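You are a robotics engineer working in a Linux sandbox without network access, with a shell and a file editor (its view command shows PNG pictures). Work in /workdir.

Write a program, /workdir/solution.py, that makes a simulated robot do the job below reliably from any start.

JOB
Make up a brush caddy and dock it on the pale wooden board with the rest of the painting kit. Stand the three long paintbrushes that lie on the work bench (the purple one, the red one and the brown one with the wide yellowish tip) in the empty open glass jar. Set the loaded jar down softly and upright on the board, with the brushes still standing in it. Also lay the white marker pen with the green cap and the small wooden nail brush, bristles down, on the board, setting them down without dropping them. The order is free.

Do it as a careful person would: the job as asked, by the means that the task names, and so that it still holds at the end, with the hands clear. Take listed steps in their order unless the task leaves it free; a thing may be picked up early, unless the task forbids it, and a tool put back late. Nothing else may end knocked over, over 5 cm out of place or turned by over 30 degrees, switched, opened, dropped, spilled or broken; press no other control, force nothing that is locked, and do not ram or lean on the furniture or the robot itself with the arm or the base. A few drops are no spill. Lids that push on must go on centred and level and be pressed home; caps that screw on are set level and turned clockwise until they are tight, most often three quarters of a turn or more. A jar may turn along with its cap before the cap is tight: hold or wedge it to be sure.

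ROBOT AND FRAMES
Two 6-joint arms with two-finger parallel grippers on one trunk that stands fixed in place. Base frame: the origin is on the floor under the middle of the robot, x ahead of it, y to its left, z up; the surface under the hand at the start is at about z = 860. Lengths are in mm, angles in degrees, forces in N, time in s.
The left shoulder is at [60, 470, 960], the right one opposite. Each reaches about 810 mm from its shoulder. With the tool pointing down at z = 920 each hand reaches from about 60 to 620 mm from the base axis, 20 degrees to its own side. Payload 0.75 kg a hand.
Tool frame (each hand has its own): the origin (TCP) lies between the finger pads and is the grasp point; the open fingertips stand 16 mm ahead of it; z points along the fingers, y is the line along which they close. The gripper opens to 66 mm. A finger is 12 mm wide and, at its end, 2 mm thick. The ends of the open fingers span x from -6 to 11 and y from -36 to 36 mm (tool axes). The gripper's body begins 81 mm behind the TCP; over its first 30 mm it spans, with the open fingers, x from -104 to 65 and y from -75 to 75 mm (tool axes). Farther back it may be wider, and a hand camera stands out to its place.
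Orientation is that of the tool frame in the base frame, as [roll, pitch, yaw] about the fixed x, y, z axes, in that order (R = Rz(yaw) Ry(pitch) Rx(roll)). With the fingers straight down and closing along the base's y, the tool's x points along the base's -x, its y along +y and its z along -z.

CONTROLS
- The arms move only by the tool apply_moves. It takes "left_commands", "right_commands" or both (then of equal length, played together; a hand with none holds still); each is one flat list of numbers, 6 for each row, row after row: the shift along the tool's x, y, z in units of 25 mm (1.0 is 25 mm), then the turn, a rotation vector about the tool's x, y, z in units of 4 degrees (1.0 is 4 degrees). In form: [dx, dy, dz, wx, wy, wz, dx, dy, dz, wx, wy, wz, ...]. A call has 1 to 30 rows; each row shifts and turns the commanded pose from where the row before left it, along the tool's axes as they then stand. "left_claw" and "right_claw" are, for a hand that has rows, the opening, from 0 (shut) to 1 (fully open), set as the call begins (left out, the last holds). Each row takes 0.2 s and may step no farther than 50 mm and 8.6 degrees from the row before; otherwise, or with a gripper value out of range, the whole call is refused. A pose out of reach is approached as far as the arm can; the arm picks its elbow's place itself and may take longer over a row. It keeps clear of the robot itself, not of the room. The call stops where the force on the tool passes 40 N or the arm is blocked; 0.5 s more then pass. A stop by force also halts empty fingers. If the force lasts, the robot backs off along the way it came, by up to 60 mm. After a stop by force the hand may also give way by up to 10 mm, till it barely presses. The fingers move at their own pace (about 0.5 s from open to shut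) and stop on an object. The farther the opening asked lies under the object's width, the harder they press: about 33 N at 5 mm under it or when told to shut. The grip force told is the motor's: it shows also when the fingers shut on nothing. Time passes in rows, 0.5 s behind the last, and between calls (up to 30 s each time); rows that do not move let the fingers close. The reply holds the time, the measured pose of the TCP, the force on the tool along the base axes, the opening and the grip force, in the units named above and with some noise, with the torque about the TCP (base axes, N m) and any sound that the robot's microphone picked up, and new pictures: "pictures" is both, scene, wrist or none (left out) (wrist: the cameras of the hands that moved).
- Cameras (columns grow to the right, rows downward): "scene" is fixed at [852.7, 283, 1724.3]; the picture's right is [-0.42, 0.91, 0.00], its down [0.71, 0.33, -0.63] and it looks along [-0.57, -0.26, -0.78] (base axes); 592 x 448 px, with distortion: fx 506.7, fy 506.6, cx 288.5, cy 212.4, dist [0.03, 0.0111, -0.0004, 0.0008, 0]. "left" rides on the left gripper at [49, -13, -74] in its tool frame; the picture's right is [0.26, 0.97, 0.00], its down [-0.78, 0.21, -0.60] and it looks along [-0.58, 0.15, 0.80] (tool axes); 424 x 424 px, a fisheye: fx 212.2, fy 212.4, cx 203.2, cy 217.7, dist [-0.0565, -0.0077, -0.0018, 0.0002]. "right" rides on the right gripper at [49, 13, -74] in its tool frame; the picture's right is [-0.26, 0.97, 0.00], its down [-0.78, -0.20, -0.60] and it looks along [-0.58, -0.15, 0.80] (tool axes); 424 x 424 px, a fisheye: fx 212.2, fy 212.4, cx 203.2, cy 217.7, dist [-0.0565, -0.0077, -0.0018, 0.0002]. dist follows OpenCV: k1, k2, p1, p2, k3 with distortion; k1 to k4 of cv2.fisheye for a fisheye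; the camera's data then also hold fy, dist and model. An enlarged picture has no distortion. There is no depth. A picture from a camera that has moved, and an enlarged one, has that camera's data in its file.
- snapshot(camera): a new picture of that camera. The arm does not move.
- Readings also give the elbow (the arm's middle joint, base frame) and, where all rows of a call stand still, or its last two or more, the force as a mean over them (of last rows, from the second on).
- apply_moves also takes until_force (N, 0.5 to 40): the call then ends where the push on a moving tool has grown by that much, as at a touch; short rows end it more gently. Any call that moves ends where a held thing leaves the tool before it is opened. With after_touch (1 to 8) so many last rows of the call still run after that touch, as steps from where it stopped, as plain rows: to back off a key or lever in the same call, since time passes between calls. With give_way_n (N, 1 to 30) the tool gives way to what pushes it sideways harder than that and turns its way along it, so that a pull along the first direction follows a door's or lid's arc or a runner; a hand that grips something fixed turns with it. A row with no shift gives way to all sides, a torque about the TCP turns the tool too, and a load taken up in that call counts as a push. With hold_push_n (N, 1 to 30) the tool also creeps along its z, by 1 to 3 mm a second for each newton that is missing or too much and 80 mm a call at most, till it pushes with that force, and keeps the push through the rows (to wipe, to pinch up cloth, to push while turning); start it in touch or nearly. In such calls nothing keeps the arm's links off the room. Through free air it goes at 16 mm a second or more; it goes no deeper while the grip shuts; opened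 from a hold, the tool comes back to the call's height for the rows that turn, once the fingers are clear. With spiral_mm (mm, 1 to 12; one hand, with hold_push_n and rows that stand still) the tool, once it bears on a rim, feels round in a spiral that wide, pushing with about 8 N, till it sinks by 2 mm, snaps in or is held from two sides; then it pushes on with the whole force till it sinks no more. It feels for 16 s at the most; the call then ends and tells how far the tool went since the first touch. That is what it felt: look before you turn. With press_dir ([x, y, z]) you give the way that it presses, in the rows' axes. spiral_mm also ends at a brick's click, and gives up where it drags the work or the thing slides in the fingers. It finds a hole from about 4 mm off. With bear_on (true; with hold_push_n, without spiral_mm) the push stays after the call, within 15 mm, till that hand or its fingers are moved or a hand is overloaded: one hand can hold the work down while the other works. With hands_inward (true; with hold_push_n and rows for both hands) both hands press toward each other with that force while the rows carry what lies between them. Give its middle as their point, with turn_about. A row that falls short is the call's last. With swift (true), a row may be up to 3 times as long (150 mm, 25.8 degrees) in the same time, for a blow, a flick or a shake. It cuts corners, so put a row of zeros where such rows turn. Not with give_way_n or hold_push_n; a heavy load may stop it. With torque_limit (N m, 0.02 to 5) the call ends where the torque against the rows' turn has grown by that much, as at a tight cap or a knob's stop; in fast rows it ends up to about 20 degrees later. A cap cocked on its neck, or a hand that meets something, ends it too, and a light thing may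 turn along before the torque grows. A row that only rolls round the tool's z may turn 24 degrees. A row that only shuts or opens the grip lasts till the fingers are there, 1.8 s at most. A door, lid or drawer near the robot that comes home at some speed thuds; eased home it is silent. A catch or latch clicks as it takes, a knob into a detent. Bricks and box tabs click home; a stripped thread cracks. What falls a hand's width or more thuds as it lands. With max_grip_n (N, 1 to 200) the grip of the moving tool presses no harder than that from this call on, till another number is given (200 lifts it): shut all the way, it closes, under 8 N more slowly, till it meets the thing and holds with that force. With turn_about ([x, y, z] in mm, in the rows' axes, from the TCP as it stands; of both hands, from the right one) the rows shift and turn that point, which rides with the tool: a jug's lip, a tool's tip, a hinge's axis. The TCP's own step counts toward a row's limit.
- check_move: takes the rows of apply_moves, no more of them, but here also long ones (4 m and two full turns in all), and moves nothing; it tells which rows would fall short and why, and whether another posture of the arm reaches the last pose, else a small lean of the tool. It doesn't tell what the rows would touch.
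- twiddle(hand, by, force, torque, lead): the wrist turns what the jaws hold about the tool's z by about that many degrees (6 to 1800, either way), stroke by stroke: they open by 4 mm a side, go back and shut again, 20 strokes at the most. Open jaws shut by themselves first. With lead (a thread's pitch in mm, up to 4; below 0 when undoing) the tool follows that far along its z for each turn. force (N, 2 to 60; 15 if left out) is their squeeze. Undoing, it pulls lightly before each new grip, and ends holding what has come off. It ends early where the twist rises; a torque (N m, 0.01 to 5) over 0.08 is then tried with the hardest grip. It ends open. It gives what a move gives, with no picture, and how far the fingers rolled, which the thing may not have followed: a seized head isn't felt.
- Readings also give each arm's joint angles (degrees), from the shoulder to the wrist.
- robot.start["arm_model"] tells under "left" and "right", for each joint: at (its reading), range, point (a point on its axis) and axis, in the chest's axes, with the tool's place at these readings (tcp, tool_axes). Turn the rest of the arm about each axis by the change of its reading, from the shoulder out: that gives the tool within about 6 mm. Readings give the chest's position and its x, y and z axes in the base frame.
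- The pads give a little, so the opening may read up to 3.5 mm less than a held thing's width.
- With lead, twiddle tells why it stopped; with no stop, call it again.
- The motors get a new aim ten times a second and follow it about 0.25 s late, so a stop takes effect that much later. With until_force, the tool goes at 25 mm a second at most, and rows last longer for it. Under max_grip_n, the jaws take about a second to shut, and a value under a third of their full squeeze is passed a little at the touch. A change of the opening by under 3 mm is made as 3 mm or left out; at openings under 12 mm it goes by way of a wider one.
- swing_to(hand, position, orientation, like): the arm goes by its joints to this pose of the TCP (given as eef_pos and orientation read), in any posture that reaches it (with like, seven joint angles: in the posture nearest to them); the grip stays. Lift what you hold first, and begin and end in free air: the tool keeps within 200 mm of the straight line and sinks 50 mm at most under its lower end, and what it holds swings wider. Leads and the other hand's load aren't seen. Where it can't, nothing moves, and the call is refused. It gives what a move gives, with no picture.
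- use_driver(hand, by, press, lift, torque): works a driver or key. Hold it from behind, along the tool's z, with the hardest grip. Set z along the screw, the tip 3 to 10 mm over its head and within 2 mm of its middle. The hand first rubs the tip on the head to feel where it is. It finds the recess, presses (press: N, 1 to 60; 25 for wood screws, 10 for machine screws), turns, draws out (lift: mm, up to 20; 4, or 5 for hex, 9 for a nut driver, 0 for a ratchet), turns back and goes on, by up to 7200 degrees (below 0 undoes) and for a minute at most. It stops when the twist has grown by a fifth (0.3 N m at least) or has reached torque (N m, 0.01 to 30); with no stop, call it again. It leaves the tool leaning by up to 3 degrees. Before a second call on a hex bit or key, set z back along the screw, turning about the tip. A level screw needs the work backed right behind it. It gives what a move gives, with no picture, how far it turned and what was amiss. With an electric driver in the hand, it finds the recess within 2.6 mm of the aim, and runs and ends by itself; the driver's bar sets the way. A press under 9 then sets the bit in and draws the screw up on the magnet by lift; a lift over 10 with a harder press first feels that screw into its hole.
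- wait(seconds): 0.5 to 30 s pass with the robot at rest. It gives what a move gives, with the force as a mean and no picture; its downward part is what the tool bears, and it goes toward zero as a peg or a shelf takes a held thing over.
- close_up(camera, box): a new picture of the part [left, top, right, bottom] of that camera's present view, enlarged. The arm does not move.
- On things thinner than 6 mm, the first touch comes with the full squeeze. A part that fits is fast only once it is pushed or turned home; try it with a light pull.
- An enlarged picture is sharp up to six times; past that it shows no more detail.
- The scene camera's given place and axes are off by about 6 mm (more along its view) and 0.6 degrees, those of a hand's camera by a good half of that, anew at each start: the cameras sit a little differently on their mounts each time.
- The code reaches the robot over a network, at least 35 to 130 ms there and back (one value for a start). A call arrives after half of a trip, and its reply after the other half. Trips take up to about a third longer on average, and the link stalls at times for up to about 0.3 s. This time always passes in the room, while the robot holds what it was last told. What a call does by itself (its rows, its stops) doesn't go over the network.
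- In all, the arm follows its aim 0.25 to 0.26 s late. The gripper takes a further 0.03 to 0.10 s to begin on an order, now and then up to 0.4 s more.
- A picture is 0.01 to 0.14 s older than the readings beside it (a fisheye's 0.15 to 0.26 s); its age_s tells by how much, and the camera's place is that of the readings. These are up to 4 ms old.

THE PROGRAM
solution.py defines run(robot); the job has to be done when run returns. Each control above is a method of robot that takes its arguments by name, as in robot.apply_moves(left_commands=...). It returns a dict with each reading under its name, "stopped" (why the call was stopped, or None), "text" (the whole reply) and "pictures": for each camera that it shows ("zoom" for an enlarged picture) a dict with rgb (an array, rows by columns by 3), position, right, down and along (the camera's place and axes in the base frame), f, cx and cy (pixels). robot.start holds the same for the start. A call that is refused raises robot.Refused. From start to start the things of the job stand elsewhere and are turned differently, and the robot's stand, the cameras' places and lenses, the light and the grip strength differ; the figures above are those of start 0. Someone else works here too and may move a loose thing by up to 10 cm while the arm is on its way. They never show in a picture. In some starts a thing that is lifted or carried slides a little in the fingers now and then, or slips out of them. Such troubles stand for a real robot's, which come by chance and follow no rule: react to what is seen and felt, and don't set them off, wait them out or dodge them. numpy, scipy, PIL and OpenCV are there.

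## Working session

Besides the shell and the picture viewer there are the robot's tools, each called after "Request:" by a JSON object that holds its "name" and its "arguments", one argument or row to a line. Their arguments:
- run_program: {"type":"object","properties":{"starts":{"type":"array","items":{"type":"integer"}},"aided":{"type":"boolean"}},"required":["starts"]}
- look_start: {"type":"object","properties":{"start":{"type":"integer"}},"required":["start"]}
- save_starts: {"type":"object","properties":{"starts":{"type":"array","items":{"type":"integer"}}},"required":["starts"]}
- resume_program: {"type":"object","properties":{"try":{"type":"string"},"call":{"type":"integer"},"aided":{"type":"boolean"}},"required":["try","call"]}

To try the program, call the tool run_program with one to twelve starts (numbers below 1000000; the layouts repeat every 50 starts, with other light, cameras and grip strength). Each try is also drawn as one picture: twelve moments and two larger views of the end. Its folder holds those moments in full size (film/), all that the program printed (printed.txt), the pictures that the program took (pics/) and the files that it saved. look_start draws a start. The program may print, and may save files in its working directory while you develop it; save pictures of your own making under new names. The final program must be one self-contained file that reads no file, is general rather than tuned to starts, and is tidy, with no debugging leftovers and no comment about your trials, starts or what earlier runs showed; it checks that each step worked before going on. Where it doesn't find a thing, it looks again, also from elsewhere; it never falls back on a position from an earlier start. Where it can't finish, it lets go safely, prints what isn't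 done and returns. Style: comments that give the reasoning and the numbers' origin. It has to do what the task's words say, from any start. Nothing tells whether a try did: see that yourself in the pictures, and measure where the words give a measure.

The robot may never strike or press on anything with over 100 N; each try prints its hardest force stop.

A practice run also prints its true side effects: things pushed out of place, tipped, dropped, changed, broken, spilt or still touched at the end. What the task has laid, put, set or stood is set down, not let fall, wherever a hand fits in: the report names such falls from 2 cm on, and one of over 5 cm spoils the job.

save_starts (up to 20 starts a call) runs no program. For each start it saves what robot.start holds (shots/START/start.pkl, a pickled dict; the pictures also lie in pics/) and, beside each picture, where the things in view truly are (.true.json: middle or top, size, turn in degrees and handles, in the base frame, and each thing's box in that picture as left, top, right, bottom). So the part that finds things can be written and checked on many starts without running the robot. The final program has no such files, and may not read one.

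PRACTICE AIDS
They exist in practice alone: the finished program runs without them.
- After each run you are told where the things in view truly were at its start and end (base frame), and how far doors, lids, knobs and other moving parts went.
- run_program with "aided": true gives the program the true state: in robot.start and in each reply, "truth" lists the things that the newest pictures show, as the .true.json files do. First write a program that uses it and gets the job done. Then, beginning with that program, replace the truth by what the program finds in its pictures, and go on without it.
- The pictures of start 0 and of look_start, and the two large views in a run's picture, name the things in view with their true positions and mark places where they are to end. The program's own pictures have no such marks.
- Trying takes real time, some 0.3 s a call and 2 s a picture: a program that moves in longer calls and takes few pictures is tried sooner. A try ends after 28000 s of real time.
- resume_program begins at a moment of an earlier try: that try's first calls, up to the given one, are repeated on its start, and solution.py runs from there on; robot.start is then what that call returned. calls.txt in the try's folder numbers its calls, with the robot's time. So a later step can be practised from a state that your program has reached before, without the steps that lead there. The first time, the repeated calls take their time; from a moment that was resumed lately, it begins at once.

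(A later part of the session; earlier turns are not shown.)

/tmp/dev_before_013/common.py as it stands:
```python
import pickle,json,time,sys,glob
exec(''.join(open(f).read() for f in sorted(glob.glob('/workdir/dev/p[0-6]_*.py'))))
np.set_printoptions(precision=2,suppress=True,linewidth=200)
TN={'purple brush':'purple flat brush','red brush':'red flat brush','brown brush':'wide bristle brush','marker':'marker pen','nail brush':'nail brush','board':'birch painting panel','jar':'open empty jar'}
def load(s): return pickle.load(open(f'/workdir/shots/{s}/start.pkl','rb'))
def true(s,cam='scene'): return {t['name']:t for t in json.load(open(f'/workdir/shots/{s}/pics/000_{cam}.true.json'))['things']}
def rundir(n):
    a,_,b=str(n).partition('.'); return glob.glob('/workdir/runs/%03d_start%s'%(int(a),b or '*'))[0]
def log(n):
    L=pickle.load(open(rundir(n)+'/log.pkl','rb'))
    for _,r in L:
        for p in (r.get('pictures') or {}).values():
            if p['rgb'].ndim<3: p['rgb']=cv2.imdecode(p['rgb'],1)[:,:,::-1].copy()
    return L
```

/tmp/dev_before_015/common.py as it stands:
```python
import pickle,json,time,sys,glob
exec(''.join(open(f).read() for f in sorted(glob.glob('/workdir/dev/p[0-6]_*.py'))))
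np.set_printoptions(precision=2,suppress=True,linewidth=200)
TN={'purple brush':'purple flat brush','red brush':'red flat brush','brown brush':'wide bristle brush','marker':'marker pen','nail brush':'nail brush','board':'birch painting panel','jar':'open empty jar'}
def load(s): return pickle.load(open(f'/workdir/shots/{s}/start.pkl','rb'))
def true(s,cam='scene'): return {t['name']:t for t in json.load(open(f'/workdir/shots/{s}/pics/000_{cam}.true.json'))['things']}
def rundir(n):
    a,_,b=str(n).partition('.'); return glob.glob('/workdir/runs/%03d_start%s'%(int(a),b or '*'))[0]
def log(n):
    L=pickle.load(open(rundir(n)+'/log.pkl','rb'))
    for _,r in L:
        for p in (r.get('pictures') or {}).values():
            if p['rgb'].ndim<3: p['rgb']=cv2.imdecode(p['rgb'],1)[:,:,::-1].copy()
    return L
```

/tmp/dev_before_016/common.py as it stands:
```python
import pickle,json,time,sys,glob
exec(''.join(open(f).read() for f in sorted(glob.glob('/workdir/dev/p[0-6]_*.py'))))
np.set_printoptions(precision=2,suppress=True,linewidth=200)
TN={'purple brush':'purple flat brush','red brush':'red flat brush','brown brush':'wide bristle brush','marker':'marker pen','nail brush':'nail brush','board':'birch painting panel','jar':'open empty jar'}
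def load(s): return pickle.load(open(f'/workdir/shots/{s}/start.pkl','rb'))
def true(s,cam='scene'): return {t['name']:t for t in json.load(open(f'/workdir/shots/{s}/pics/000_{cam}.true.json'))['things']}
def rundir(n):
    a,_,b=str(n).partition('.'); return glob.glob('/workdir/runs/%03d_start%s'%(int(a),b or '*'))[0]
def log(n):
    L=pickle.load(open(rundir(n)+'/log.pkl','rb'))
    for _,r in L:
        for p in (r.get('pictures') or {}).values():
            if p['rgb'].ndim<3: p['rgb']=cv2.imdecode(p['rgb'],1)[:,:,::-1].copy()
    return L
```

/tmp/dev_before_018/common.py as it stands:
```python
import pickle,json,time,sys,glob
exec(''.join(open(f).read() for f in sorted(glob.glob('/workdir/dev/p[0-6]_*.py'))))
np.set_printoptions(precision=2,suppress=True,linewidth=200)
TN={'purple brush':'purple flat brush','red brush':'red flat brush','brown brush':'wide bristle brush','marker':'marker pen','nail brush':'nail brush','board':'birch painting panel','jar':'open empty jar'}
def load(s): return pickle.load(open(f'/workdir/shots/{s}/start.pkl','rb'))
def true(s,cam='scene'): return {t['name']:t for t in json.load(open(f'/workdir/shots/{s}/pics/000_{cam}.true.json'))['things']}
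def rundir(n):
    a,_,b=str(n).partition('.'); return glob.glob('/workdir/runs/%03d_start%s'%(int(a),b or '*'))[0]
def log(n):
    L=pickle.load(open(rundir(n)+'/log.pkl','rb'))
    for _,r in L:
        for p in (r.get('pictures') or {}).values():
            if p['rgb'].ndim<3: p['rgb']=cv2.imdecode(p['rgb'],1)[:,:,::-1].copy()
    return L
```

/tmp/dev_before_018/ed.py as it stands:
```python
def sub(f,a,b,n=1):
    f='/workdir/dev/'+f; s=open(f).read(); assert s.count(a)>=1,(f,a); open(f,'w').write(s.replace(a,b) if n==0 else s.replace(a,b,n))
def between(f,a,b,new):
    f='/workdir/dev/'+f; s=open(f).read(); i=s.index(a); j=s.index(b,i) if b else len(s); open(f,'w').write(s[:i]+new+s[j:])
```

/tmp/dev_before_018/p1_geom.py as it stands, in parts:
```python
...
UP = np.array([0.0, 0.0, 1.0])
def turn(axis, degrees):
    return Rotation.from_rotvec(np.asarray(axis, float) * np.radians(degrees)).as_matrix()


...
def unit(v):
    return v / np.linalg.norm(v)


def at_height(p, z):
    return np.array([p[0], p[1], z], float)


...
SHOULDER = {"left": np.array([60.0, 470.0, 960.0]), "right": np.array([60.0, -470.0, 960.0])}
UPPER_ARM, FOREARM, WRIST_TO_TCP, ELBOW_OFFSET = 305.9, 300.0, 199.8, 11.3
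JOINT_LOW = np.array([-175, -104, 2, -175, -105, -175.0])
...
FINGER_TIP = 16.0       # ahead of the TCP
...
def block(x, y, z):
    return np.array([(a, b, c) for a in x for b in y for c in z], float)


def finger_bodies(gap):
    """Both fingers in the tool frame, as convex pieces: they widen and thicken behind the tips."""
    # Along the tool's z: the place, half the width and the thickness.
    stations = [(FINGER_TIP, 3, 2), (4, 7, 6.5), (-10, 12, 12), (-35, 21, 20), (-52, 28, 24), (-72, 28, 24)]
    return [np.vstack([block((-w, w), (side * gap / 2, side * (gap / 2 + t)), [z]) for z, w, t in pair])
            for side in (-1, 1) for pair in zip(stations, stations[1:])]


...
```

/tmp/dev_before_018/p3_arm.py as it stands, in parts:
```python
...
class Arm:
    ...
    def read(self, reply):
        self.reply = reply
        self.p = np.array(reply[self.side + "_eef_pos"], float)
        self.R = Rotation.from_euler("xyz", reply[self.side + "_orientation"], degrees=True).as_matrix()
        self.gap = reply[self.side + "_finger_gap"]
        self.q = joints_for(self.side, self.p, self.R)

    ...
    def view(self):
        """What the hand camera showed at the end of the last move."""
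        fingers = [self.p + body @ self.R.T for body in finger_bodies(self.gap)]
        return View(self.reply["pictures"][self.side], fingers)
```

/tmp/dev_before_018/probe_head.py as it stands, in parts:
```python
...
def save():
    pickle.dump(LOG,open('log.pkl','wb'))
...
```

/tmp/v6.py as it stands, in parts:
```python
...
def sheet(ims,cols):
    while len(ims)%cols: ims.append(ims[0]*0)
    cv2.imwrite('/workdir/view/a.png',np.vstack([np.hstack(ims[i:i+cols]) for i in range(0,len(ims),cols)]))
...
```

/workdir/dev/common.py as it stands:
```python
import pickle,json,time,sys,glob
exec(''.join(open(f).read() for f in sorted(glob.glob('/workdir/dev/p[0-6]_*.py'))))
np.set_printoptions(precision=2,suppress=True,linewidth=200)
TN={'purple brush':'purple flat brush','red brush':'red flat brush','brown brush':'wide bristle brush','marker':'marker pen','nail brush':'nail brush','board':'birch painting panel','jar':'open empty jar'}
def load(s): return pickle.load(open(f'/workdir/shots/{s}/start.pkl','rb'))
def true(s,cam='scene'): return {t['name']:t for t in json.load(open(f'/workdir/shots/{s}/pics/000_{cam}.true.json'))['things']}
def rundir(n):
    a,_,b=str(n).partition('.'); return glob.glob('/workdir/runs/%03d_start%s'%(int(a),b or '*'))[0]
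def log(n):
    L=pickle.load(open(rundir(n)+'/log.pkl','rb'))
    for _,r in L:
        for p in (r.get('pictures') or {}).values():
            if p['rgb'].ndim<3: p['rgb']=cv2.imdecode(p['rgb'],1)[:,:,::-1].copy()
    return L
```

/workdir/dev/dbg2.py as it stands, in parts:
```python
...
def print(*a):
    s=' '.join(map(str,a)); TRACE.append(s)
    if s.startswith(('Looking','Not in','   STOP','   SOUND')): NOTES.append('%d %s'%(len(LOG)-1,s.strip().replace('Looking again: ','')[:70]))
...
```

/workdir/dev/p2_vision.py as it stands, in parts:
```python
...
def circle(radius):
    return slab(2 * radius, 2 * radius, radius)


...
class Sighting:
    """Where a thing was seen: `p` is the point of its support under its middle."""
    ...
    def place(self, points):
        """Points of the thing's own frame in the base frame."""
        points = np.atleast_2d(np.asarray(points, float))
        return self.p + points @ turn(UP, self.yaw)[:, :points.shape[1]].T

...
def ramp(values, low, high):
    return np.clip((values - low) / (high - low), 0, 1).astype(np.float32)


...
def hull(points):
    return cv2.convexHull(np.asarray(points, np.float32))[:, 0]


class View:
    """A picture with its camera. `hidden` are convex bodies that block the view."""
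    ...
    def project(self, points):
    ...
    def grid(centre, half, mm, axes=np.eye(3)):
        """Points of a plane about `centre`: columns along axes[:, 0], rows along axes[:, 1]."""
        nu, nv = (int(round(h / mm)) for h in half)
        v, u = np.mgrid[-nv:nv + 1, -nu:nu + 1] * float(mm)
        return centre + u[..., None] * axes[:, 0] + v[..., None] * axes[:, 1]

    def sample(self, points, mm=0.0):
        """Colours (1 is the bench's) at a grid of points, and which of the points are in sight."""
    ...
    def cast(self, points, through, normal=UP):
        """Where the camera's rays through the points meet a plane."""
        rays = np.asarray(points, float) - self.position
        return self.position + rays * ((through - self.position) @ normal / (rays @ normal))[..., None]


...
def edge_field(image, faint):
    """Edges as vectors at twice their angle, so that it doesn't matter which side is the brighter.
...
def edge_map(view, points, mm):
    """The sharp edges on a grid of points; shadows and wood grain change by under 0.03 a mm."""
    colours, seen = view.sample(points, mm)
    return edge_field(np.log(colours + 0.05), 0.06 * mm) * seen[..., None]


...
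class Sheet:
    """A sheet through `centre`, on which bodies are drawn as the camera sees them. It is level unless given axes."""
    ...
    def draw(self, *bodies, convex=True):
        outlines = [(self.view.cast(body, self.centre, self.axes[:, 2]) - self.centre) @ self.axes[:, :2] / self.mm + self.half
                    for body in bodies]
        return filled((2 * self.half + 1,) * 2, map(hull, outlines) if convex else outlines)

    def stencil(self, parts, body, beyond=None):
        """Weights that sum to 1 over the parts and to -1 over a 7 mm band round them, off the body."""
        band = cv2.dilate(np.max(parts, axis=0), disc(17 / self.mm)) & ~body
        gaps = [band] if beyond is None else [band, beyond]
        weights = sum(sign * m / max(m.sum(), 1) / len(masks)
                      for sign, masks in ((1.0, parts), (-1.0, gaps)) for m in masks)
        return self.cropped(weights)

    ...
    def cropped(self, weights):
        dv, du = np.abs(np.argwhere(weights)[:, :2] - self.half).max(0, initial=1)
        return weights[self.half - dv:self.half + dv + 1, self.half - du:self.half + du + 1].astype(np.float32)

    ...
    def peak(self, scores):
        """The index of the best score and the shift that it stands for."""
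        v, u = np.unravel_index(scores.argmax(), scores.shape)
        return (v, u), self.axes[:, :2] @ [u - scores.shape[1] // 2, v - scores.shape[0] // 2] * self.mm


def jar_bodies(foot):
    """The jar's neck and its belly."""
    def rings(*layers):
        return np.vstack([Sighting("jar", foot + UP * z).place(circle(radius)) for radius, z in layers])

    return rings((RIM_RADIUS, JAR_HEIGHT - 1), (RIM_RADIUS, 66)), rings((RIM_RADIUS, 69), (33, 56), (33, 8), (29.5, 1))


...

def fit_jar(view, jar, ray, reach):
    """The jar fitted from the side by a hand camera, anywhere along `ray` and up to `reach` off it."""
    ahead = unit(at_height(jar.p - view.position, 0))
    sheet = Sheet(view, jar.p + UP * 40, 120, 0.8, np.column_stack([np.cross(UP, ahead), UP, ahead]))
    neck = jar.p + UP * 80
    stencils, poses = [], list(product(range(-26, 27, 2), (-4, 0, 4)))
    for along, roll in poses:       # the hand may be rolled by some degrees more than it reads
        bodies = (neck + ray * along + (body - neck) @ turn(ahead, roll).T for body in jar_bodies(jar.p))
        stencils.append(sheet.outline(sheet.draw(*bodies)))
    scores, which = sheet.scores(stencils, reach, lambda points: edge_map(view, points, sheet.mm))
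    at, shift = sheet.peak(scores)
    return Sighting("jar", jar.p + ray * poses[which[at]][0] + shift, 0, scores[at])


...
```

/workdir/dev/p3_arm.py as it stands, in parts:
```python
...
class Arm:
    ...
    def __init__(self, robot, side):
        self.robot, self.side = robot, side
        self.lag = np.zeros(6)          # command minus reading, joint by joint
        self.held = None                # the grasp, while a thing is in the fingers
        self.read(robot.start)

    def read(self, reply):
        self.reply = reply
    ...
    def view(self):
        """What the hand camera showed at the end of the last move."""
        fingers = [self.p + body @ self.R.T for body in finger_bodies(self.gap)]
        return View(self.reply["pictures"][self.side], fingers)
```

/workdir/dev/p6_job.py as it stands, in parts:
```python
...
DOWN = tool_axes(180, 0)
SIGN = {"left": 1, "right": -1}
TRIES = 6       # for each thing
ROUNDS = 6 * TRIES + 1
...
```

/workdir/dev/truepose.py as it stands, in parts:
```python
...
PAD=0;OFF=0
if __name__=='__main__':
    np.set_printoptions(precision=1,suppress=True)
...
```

```bash
cd /workdir && for s in 33 38 39 37 29 23; do echo == $s; grep -A16 " pick_jar " runs/020_start$s/trace.txt | grep "pick_jar\|fit_jar\|open empty\|grip" | cut -c1-100 | sed 's/  */ /g; s/<jar//; s/y0//; s/fit_jar ->//' | head -16 | tr '\n' ' ' | sed 's/\([0-9]* pick_jar\)/\n\1/g'; echo; done; python3 - <<'EOF'
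exec(open('/workdir/dev/common.py').read())
for run in ('20.38','20.23','20.39'):
    L=log(run); print(run,[i for i,(t,r) in enumerate(L) if t=='pick_jar' and set(r.get('pictures') or {})&{'left','right'}][:14])
EOF
```

```text
== 33

122 pick_jar <left jar az190 t-45 r0>  127   [483.9 47.4 862.5]  s0.42 err [ -6.1 -11.6] 0>   129   [482.7 47.7 860.2]  s0.39 err [ -7.3 -11.3] 0>   130   [484.7 48.5 858.5]  s0.37 err [ -5.3 -10.5] 0>   133 grip -> 55.2 z 949.9 
179 pick_jar <left jar az190 t-55 r0>  183   [344.9 33.3 876.6]  s0.42 err [ -2.1 -18.7] 0>   186   [340.3 40.1 877.8]  s0.39 err [ -6.7 -11.9] 0>   189   [339.8 37.3 876.4]  s0.40 err [ -7.2 -14.7] 0>   ~193 open empty jar by [ 1. -4. 0.] to [348.0, 47.0, 921.0] yaw -28.0 -28.0 tilt 1  193 grip -> 55.2 z 964.6 
== 38

155 pick_jar <right jar az180 t-45 r0>  160   [410.6 -7. 855.2]  s0.39 err [ 6.6 -2. ] 0>   164   [410.6 -7. 852.8]  s0.38 err [ 6.6 -2. ] 0>   166   [412.1 -6.3 853.9]  s0.36 err [ 3.1 -3.3] 0>  
171 pick_jar <right jar az180 t-45 r0>  175   [415.6 -4.1 855.3]  s0.42 err [ 6.6 -1.1] 0>   178   [414.9 -10.5 852.9]  s0.38 err [ 5.9 -7.5] 0>   180   [416.6 -10.3 854.8]  s0.32 err [ 7.6 -7.3] 0>  
185 pick_jar <right jar az180 t-45 r0>  189   [415.1 -4.4 856. ]  s0.41 err [ 6.1 -1.4] 0>   191   [414.1 -10.2 853.5]  s0.38 err [ 5.1 -7.2] 0>   194   [413.5 -9. 855. ]  s0.38 err [ 4.5 -6. ] 0>  
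199 pick_jar <right jar az180 t-45 r0>  203   [415.3 -3.8 855.1]  s0.43 err [ 6.3 -0.8] 0>   204   [415.5 -6. 852. ]  s0.38 err [ 6.5 -3. ] 0>   206   [416.4 -4. 854.6]  s0.38 err [ 3.4 -3. ] 0>  
== 39

121 pick_jar <left jar az180 t-45 r0>  126   [530. 131.3 852.6]  s0.40 err [-9. 4.3] 0>   128   [530.7 133.8 848. ]  s0.41 err [-8.3 6.8] 0>   130   [533. 130.9 849.9]  s0.39 err [-6. 3.9] 0>   ~132 open empty jar by [5. 0. 0.] to [544.0, 127.0, 903.0] yaw -40.0 -36.0 tilt 1  132 grip -> 55.0 z 942.6 
181 pick_jar <left jar az170 t-45 r0>  186   [345.4 -31.8 867.7]  s0.38 err [-8.6 3.2] 0>   188   [345.5 -30.2 863.7]  s0.38 err [-8.5 4.8] 0>   190   [346.8 -28.2 864.4]  s0.43 err [-7.2 6.8] 0>   193 grip -> 62.2 z 951.9  199 grip -> 54.7 z 961.8 
== 37

158 pick_jar <right jar az170 t-45 r0>  162   [502.4 -41.1 863.1]  s0.49 err [-1.6 7.9] 0>   163   [501.2 -41.3 863.9]  s0.41 err [-2.8 7.7] 0>   164   [501.4 -40.5 863.1]  s0.34 err [-2.6 8.5] 0>   ~166 open empty jar by [2. 5. 0.] to [509.0, -44.0, 903.0] yaw -26.0 -27.0 tilt 0  166 grip -> 55.0 z 948.4 
== 29

153 pick_jar <right jar az180 t-55 r0>  157   [504. -4.5 847.9]  s0.41 err [ -0. -13.5] 0>   159   [502.5 -5.1 851.5]  s0.44 err [ -1.5 -14.1] 0>   160   [501.1 -4.9 851.8]  s0.42 err [ -2.9 -13.9] 0>   162 grip -> 54.9 z 939.2 
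== 23

154 pick_jar <left jar az170 t-45 r0>  158   [415.1 -56.6 866.3]  s0.44 err [ -1.9 -12.6] 0>   160   [415. -58.2 862.3]  s0.40 err [ -2. -14.2] 0>   161   [416.3 -59.7 860.5]  s0.40 err [ -1.7 -14.7] 0>   ~162 open empty jar by [ 8. -6. 0.] to [426.0, -51.0, 903.0] yaw -107.0 -116.0 tilt 0  163 grip -> 63.2 z 946.4  169 grip -> 54.2 z 958.7 
20.38 [158, 159, 161, 162, 163, 164, 165, 166, 174, 176, 177, 178, 179, 180]
20.23 [157, 159, 160, 161, 162]
20.39 [124, 125, 127, 128, 129, 130, 131, 184, 185, 187, 188, 189, 190, 191]
```

```bash
cd /workdir && cat > /tmp/k2.py <<'EOF'
exec(open('/workdir/dev/common.py').read())
import re
ims=[]
for run,i,side,fit in (('20.38',164,'right',[412.1,-6.3,853.9]),('20.23',161,'left',[416.3,-59.7,860.5]),('20.29',160,'right',[501.1,-4.9,851.8])):
    L=log(run); r=L[i][1]; v=View(r['pictures'][side]); p=np.array(r[side+'_eef_pos']); R=Rotation.from_euler('xyz',r[side+'_orientation'],degrees=True).as_matrix()
    im=cv2.resize(r['pictures'][side]['rgb'][:,:,::-1],None,fx=2,fy=2,interpolation=cv2.INTER_CUBIC)
    for b in finger_bodies(r[side+'_finger_gap'])[:]:
        cv2.polylines(im,[np.round(hull(v.project(p+b@R.T))*2+.5).astype(np.int32)],True,(0,255,255),1)
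    for b in jar_bodies(np.array(fit)):
        cv2.polylines(im,[np.round(hull(v.project(b))*2+.5).astype(np.int32)],True,(0,0,255),1)
    ims.append(im[150:750,100:750])
cv2.imwrite('/workdir/view/a.png',np.hstack(ims))
EOF
python3 /tmp/k2.py
```

```text
(no output)
```

View /workdir/view/a.png

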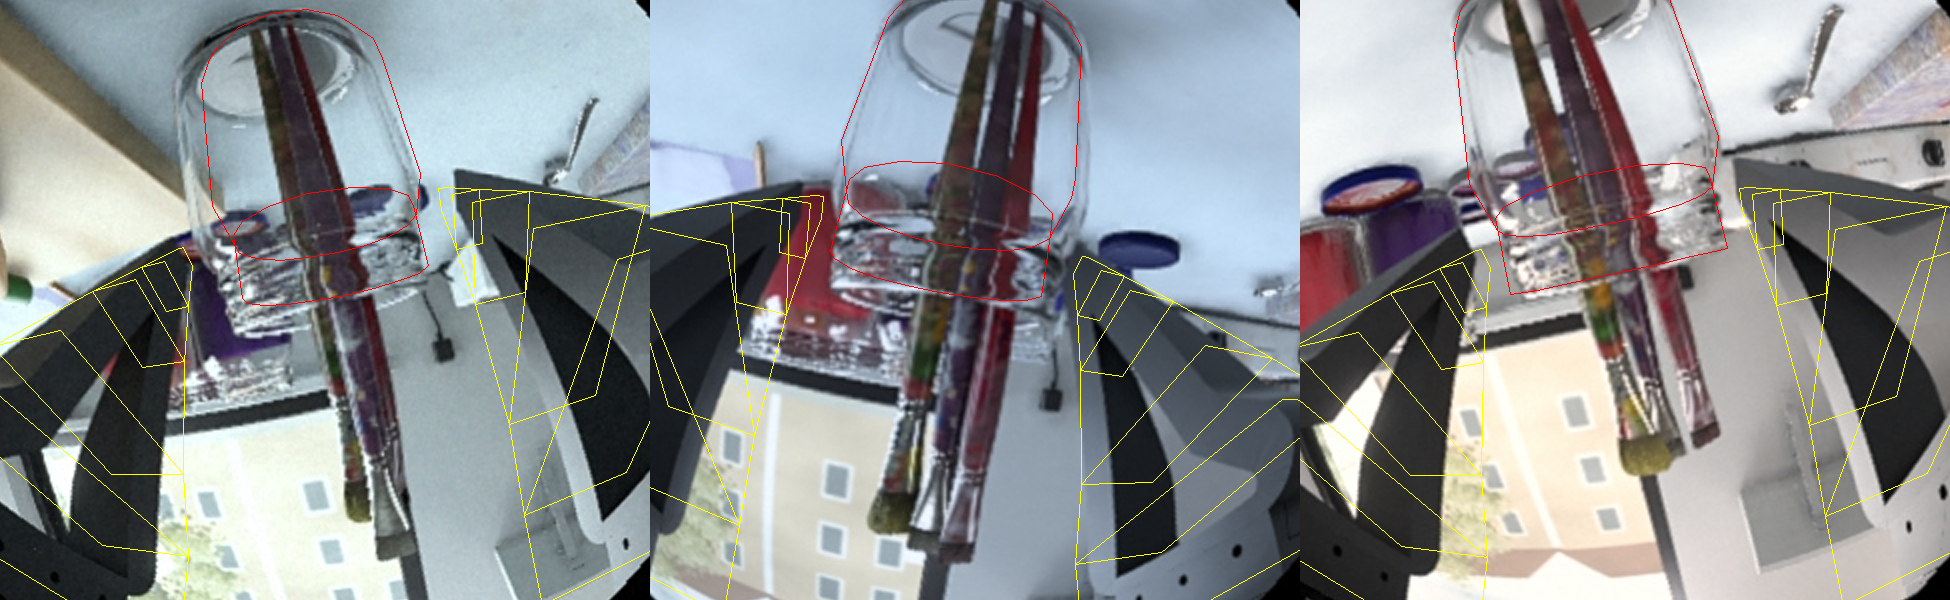

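```bash
cd /workdir && python3 /tmp/k1.py 016 017 018 019 020 >/dev/null; cat > /tmp/k3.py <<'EOF'
exec(open('/workdir/dev/common.py').read())
C=pickle.load(open('/tmp/jars.pkl','rb')); ims=[]; ims2=[]
for run in sys.argv[1:]:
    c=[c for c in C if c['run']==run][0]; p,R,gap=c['pose']; v=View(c['scene']); im=c['scene']['rgb'][:,:,::-1].copy(); k=1.4
    im=cv2.resize(im,None,fx=k,fy=k,interpolation=cv2.INTER_CUBIC)
    for b in finger_bodies(gap): cv2.polylines(im,[np.round(hull(v.project(p+c['fs']+b@R.T))*k).astype(np.int32)],True,(0,255,255),1)
    for b in jar_bodies(c['jar']): cv2.polylines(im,[np.round(hull(v.project(b))*k).astype(np.int32)],True,(0,0,255),1)
    h,w=im.shape[:2]; ims.append(im[h//2-300:h//2+200,w//2-250:w//2+250])
    v=View(c['wrist']); im=cv2.resize(c['wrist']['rgb'][:,:,::-1],None,fx=2,fy=2,interpolation=cv2.INTER_CUBIC)
    for b in jar_bodies(c['fit']): cv2.polylines(im,[np.round(hull(v.project(b))*2+.5).astype(np.int32)],True,(0,0,255),1)
    ims2.append(im[120:620,170:670])
cv2.imwrite('/workdir/view/a.png',np.vstack([np.hstack(ims),np.hstack(ims2)]))
EOF
python3 /tmp/k3.py 19.38 16.23 19.33
```

```text
Traceback (most recent call last):
  File "/tmp/k1.py", line 23, in <module>
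    wrist=small(L[i-1][1]['pictures'][side]),scene=small(aimed(L[i][1]['pictures']['zoom'],aim).camera),before=small(aimed(L[b][1]['pictures']['zoom'],aim).camera),
                                                               ~~~~~~~~~~~~~~~~~~~^^^^^^^^
KeyError: 'zoom'
```

View /workdir/view/a.png

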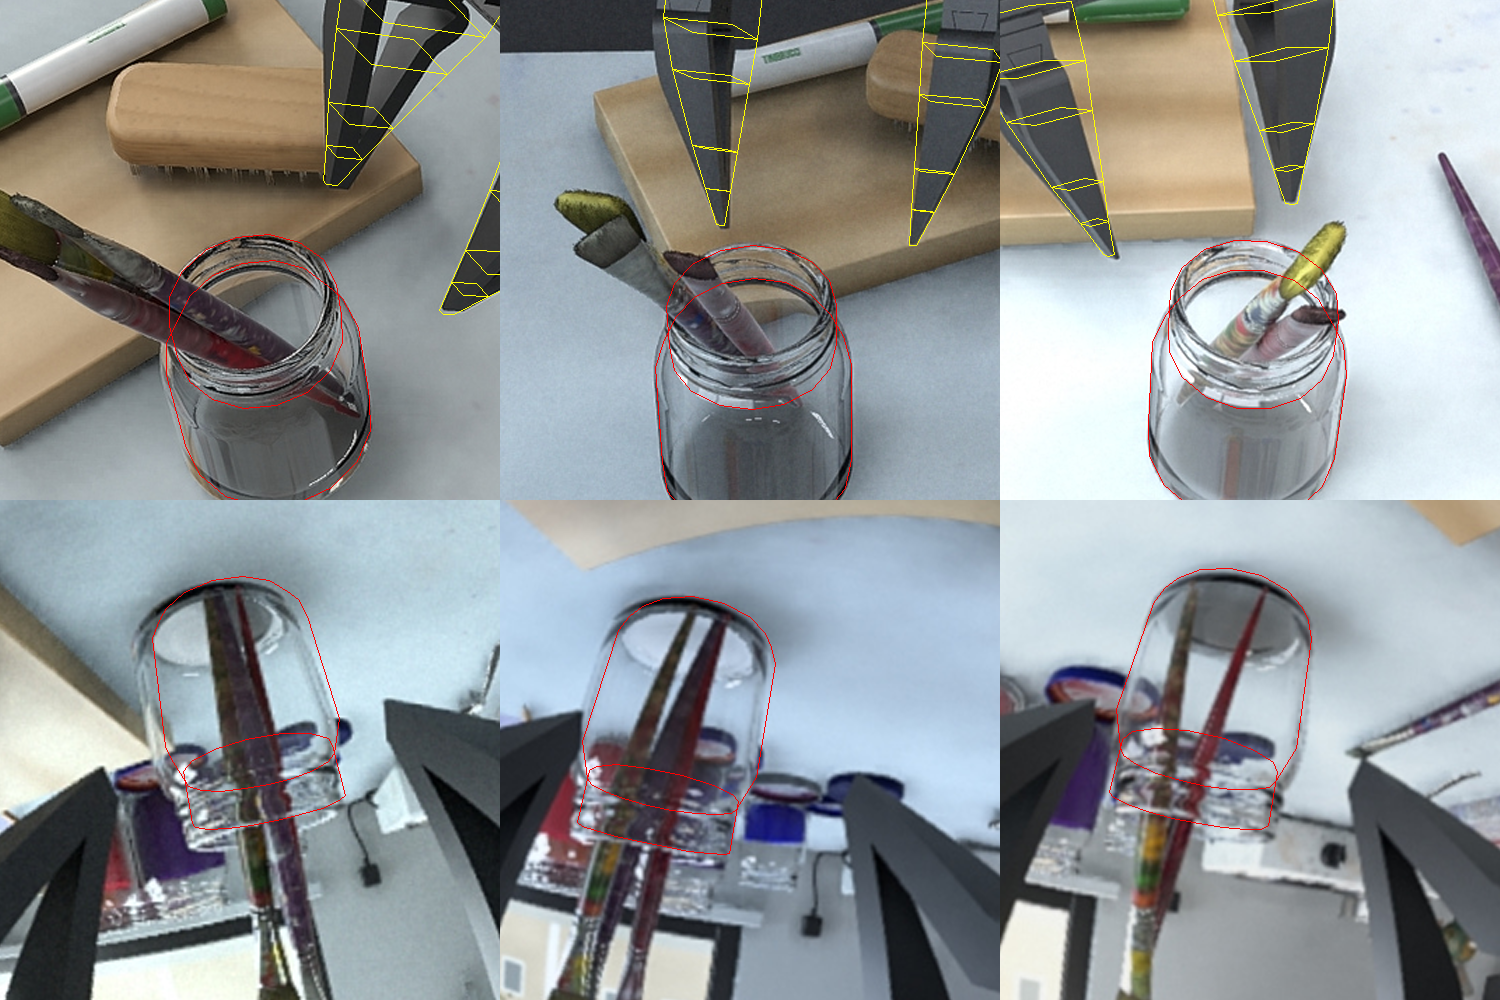

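```bash
cd /workdir && python3 /tmp/k1.py 016 017 018 019 >/dev/null; cat > /tmp/k4.py <<'EOF'
exec(open('/workdir/dev/common.py').read())
# rectify start wrist pictures on the plane z=16 of the tool; align and average
out=[]
for side in ('left','right'):
    G=[]
    for s in range(40):
        st=load(s); v=View(st['pictures'][side]); p=np.array(st[side+'_eef_pos']); R=Rotation.from_euler('xyz',st[side+'_orientation'],degrees=True).as_matrix()
        pts=View.grid(p+R[:,2]*16,(70,60),0.25,R[:,[1,0,2]]); col,seen=v.sample(pts); G.append(np.log(col.mean(-1)+0.03))
    E=[edge_field(cv2.GaussianBlur(g,(0,0),1.5),0.01) for g in G]
    ref=E[0]; sh=np.zeros((40,2))
    mask=np.zeros(ref.shape[:2],np.float32); mask[80:330,60:-60]=1
    for it in range(3):
        acc=[];accg=[]
        for i,e in enumerate(E):
            sc=cv2.matchTemplate(e,(ref*mask[...,None])[40:-40,40:-40].astype(np.float32),cv2.TM_CCORR); vv,uu=np.unravel_index(sc.argmax(),sc.shape); sh[i]=uu-40,vv-40
        sh-=sh.mean(0)
        for i,e in enumerate(E):
            M=np.float32([[1,0,-sh[i,0]],[0,1,-sh[i,1]]]); acc.append(cv2.warpAffine(e,M,e.shape[1::-1])); accg.append(cv2.warpAffine(G[i],M,e.shape[1::-1],borderMode=cv2.BORDER_REPLICATE))
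        ref=np.mean(acc,0)
    print(side,'sd (y,x) mm',sh.std(0)/4,'max',np.abs(sh).max(0)/4); print({s:tuple((sh[s]/4).round(1).tolist()) for s in (23,24,29,33,37,38,39)})
    np.save('/tmp/camshift_%s.npy'%side,sh/4)
    im=np.clip(np.exp(np.median(accg,0))**0.6*255,0,255).astype(np.uint8); im=cv2.cvtColor(im,cv2.COLOR_GRAY2BGR)
    for b in finger_bodies(66): cv2.polylines(im,[np.round(hull((((v.cast(p+b@R.T,p+R[:,2]*16,R[:,2])-p)@R)[:,[1,0]]+[70,60])*4)).astype(np.int32)],True,(0,255,255),1)
    out.append(cv2.resize(im,None,fx=1.5,fy=1.5))
cv2.imwrite('/workdir/view/a.png',np.hstack(out))
EOF
python3 /tmp/k4.py
```

```text
left sd (y,x) mm [2.55 3.45] max [6.51 9.  ]
{23: (-5.3, -2.2), 24: (0.7, 2.0), 29: (2.2, 4.5), 33: (-2.8, 1.8), 37: (-0.5, 2.2), 38: (2.7, 0.8), 39: (0.5, 5.2)}
right sd (y,x) mm [3.46 3.04] max [8.53 7.3 ]
{23: (1.0, -1.0), 24: (1.7, -1.2), 29: (-0.8, 3.6), 33: (4.0, -4.4), 37: (5.7, 1.6), 38: (3.7, 0.6), 39: (-2.3, 3.3)}
```

View /workdir/view/a.png

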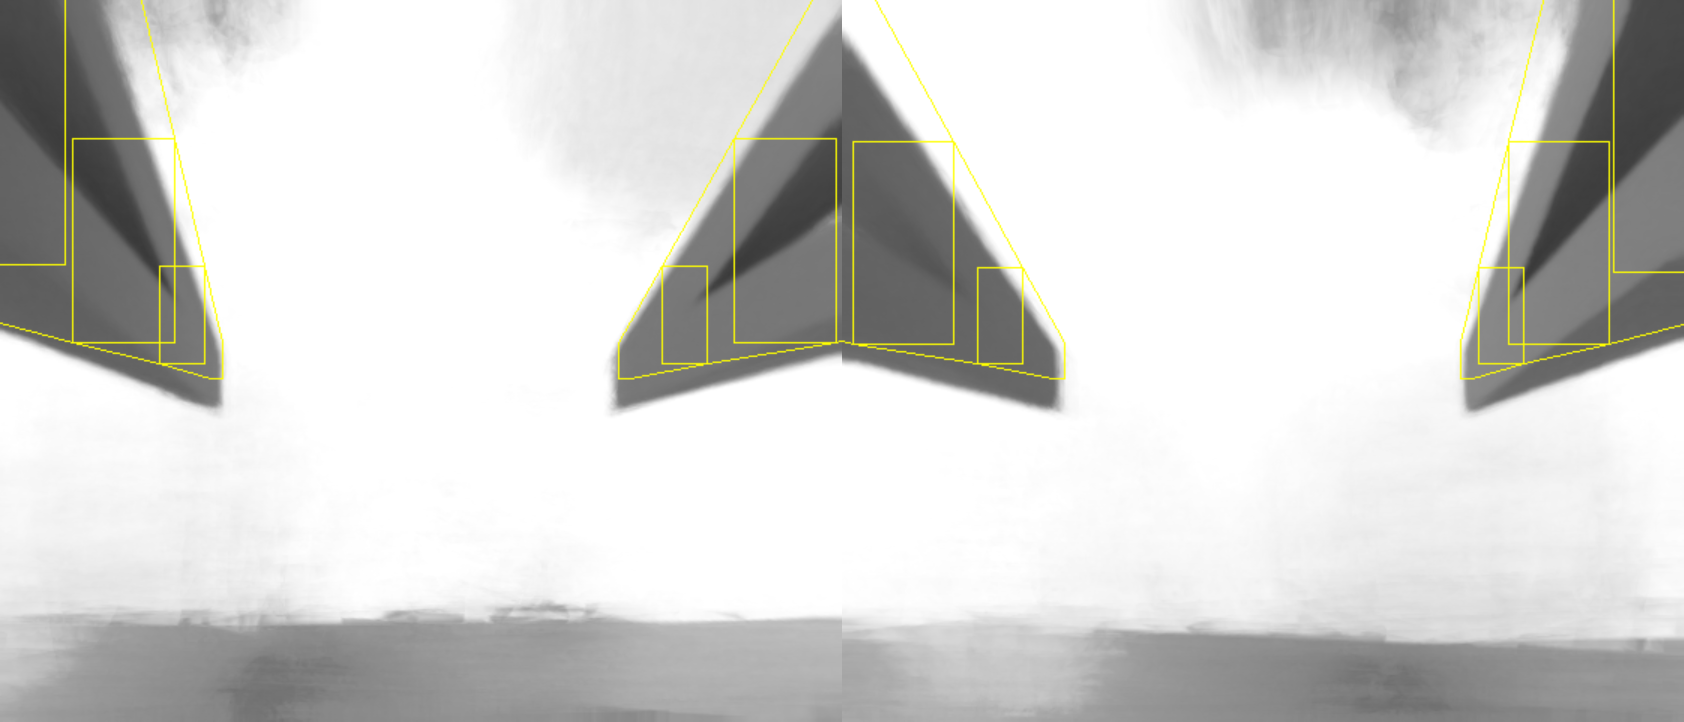

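```bash
cd /workdir && cat > /tmp/k5.py <<'EOF'
exec(open('/workdir/dev/common.py').read())
SEEN=[[(8.3,-33),(-2,-33),(-60,-52.5),(-5.3,-70)],[(8.3,33),(-2,33),(-59,70),(-0.3,70)]]
def fit_mount(view,p,R,mirror,mode):
    across,tips,sc,shs=[],[],[],[]
    for outline in SEEN:
        corners=p+np.array([(x,y*mirror,FINGER_TIP) for x,y in outline])@R.T
        tip=corners[:2].mean(0); sheet=Sheet(view,tip,30,0.3,R)
        body=sheet.draw(corners); near=sheet.draw(tip+circle(22)@R[:,:2].T)
        if mode=='edge':
            f=edge_field(body,0.25)*near[...,None]; st=sheet.cropped(f/np.linalg.norm(f,axis=-1).sum()); cue=lambda pts:edge_map(view,pts,sheet.mm)
        else:
            st=sheet.stencil([body&near],body); cue=lambda pts:ramp(view.sample(pts)[0].mean(-1),0.7,0.4)
        scores,_=sheet.scores([st],14,cue); at,shift=sheet.peak(scores); sc.append(scores[at]); shs.append(shift@R)
        ray=unit(tip+shift-view.position); across.append(np.eye(3)-np.outer(ray,ray)); tips.append(tip)
    c=np.linalg.solve(sum(across),sum(a@t for a,t in zip(across,tips)))
    return (c-view.position)@R,min(sc),np.array(shs)
if __name__=='__main__':
 for mode in('edge','dark'):
  for side,m in(('left',1),('right',-1)):
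    ref=np.load('/tmp/camshift_%s.npy'%side); T=[];S=[];D=[];G=[]
    for s in range(40):
        st=load(s); v=View(st['pictures'][side]); p=np.array(st[side+'_eef_pos']); R=Rotation.from_euler('xyz',st[side+'_orientation'],degrees=True).as_matrix()
        t,sc,sh=fit_mount(v,p,R,m,mode); T.append(t);S.append(sc);D.append(sh.mean(0)[[1,0]]-ref[s]);G.append((sh[1,0]-sh[0,0],st[side+'_finger_gap']))
    T,D,G=np.array(T),np.array(D),np.array(G); print(mode,side,'mean',T.mean(0),'sd',T.std(0),'max',np.abs(T).max(0),'score',np.sort(S)[[0,1,20]],'vs ref',D.mean(0),D.std(0),np.abs(D).max(0),'skew',G[:,0].mean().round(2),G[:,0].std().round(2),'gap',G[:,1].min())
    np.save('/tmp/mount_%s_%s.npy'%(mode,side),T)
 for side in('left','right'):
    d=np.load('/tmp/mount_edge_%s.npy'%side)-np.load('/tmp/mount_dark_%s.npy'%side); print(side,d.mean(0),d.std(0),np.abs(d).max(0))
EOF
python3 /tmp/k5.py
```

```text
edge left mean [-0.25  0.54  1.07] sd [3.22 2.2  2.78] max [9.81 5.74 6.64] score [0.81 0.88 0.94] vs ref [-0.37 -0.31] [0.71 1.24] [2.04 4.7 ] skew -0.39 0.54 gap 65.9
edge right mean [-1.41 -0.33  2.35] sd [3.16 2.58 3.88] max [8.07 5.5  9.23] score [0.89 0.89 0.95] vs ref [-0.02  0.22] [1.45 0.72] [4.03 1.45] skew -0.52 0.43 gap 65.9
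dark left mean [-0.29  0.46  1.12] sd [3.38 2.29 2.6 ] max [9.77 5.73 5.95] score [0.85 0.86 0.93] vs ref [-0.25 -0.29] [0.68 1.15] [2.34 4.4 ] skew -0.7 0.54 gap 65.9
dark right mean [-1.52 -0.28  2.34] sd [3.19 2.64 3.38] max [8.69 5.76 8.88] score [0.83 0.86 0.93] vs ref [-0.09  0.35] [1.3  0.61] [3.43 1.25] skew -0.7 0.44 gap 65.9
left [ 0.04  0.09 -0.04] [0.28 0.17 0.46] [0.87 0.41 1.24]
right [ 0.11 -0.05  0.01] [0.3  0.16 0.84] [0.92 0.31 2.27]
```

```bash
cd /workdir && cat > /tmp/e8.py <<'EOF'
exec(open('/workdir/dev/ed.py').read())
sub('p2_vision.py','''def fit_jar(view''','''def fit_mount(view, p, R, mirror):
    """How far a hand camera sits from its given place (tool axes; up to 10 mm), told by its own open fingertips."""
    # The fingers as the left camera sees them, cast onto the plane of their tips: x and y in the tool frame.
    outlines = [(8.3, -33.5), (-2, -33.5), (-60, -53), (-5.3, -70)], [(8.3, 33.5), (-2, 33.5), (-59, 70), (-0.3, 70)]
    normal, moment = np.zeros((3, 3)), np.zeros(3)
    for outline in outlines:
        corners = p + np.array([(x, y * mirror, FINGER_TIP) for x, y in outline]) @ R.T
        tip = corners[:2].mean(0)
        sheet = Sheet(view, tip, 22, 0.3, R)
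        scores, _ = sheet.scores([sheet.outline(sheet.draw(corners))], 14, lambda points: edge_map(view, points, sheet.mm))
        at, shift = sheet.peak(scores)
        if scores[at] < 0.5:
            return np.zeros(3)
        # The camera lies where the two lines of sight cross, if they are laid through the true tips.
        ray = unit(tip + shift - view.position)
        across = np.eye(3) - np.outer(ray, ray)
        normal, moment = normal + across, moment + across @ tip
    return (np.linalg.solve(normal, moment) - view.position) @ R


def fit_jar(view''')
sub('p3_arm.py','''        self.read(robot.start)
''','''        self.read(robot.start)
        self.mount = fit_mount(View(robot.start["pictures"][side]), self.p, self.R, SIGN[side])
''')
sub('p3_arm.py','''        fingers = [self.p + body @ self.R.T for body in finger_bodies(self.gap)]
        return View(self.reply["pictures"][self.side], fingers)''','''        picture = self.reply["pictures"][self.side]
        fingers = [self.p + body @ self.R.T for body in finger_bodies(self.gap)]
        return View(dict(picture, position=picture["position"] + self.R @ self.mount), fingers)''')
sub('p6_job.py','''SIGN = {"left": 1, "right": -1}
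''','')
sub('p1_geom.py','''UPPER_ARM, FOREARM,''','''SIGN = {"left": 1, "right": -1}
UPPER_ARM, FOREARM,''')
between('p1_geom.py','''    # Along the tool's z: the place''','''            for side in (-1, 1)''','''    # Along the tool's z: the place, half the width (about x = 3) and the thickness.
    stations = [(FINGER_TIP, 5, 2), (4, 8, 6.5), (-10, 12, 12), (-35, 19, 20), (-52, 26, 24), (-72, 26, 24)]
    return [np.vstack([block((3 - w, 3 + w), (side * gap / 2, side * (gap / 2 + t)), [z]) for z, w, t in pair])
''')
EOF
python3 /tmp/e8.py && cat > /tmp/k6.py <<'EOF'
exec(open('/workdir/dev/common.py').read())
M={}
for side in SIGN:
    T=[]
    for s in range(40):
        st=load(s); v=View(st['pictures'][side]); p=np.array(st[side+'_eef_pos']); R=Rotation.from_euler('xyz',st[side+'_orientation'],degrees=True).as_matrix()
        T.append(fit_mount(v,p,R,SIGN[side])); M[s,side]=T[-1]
    T=np.array(T); print(side,T.mean(0),T.std(0),np.abs(T-np.load('/tmp/mount_edge_%s.npy'%side)-(T-np.load('/tmp/mount_edge_%s.npy'%side)).mean(0)).max(0))
pickle.dump(M,open('/tmp/mounts.pkl','wb'))
EOF
python3 /tmp/k6.py; cat > /tmp/k7.py <<'EOF'
exec(open('/workdir/dev/common.py').read())
C=pickle.load(open('/tmp/jars.pkl','rb')); M=pickle.load(open('/tmp/mounts.pkl','rb'))
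def wrist(c):
    p,R,gap=c['pose']; return View(dict(c['wrist'],position=c['wrist']['position']+R@M[int(c['run'].split('.')[1]),c['side']]),[p+b@R.T for b in finger_bodies(gap)])
def bodies(foot,prof):
    def rings(*l): return np.vstack([Sighting('jar',foot+UP*z).place(circle(r)) for r,z in l])
    return rings(*prof[0]),rings(*prof[1])
def free(view,foot,prof):
    ahead=unit(at_height(foot-view.position,0)); sheet=Sheet(view,foot+UP*40,120,0.6,np.column_stack([np.cross(UP,ahead),UP,ahead])); neck=foot+UP*80
    poses=list(product(range(-22,23,2),(-6,-4,-2,0,2,4,6))); st=[sheet.outline(sheet.draw(*(neck+ahead*a+(b-neck)@turn(ahead,r).T for b in bodies(foot,prof)))) for a,r in poses]
    sc,w=sheet.scores(st,12,lambda pts:edge_map(view,pts,sheet.mm)); at,sh=sheet.peak(sc); a,r=poses[w[at]]
    return foot+ahead*a+sh,r,sc[at],ahead,a
if __name__=='__main__':
  prof=(((28,85),(28,66)),((28,69),(33,60),(33,8),(29.5,1)))
  acc=[];seen=set()
  for c in C:
    key=(c['run'].split('.')[1],c['side'],c['fit'][2]>870)
    if key in seen: continue
    seen.add(key); v=wrist(c); f,r,s,ahead,a=free(v,c['fit'],prof); print(c['run'],a,r,'%.2f'%s,end=' | ')
    A=turn(ahead,r)@np.column_stack([np.cross(UP,ahead),UP,ahead]); neck=f+UP*80
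    pts=View.grid(neck-A[:,1]*37,(50,65),0.25,A); col,sn=v.sample(pts); g=np.log(col.mean(-1)+.05); acc.append(np.linalg.norm(edge_field(g,0.02),axis=-1)*sn)
    last=(v,f,neck,A,ahead,r)
  im=np.mean(acc,0); im=(im+im[:,::-1])/2; im=cv2.cvtColor(np.clip(im*400,0,255).astype(np.uint8),cv2.COLOR_GRAY2BGR); im=cv2.resize(im,None,fx=2,fy=2); im2=im.copy()
  v,f,neck,A,ahead,r=last
  for b in bodies(f,prof):
    q=(v.cast(neck+(b-neck)@turn(ahead,r).T,neck,A[:,2])-(neck-A[:,1]*37))@A[:,:2]; cv2.polylines(im2,[np.round(hull((q+[50,65])*8)).astype(np.int32)],True,(0,0,255),1)
  cv2.imwrite('/workdir/view/a.png',np.hstack([im,im2])[::-1])
EOF
python3 /tmp/k7.py
```

```text
left [ 0.37  0.34 -0.17] [3.26 2.23 2.79] [0.32 0.22 0.47]
right [-0.78 -0.1   1.  ] [3.19 2.62 3.79] [0.24 0.27 0.55]
16.14 -4 0 0.46 | 16.14 6 0 0.55 | 16.16 4 -2 0.45 | 16.18 -2 2 0.53 | 16.19 0 -2 0.53 | 16.20 -2 -2 0.55 | 16.20 -2 4 0.57 | 16.21 -2 2 0.47 | 16.22 -2 0 0.53 | 16.23 -2 -2 0.51 | 17.24 2 0 0.46 | 17.25 0 -2 0.42 | 17.25 4 -4 0.52 | 17.26 2 0 0.50 | 17.27 2 2 0.46 | 17.28 0 0 0.46 | 17.29 6 0 0.46 | 17.30 -4 -2 0.56 | 17.31 6 2 0.52 | 18.15 -2 -2 0.47 | 18.32 -2 0 0.49 | 18.33 0 -2 0.52 | 18.33 -4 -2 0.53 | 18.34 -4 2 0.51 | 18.35 0 0 0.48 | 19.36 0 -4 0.50 | 19.36 0 0 0.41 | 19.37 0 0 0.54 | 19.38 0 -2 0.49 | 19.39 2 -2 0.50 | 19.39 16 -4 0.38 | 
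```

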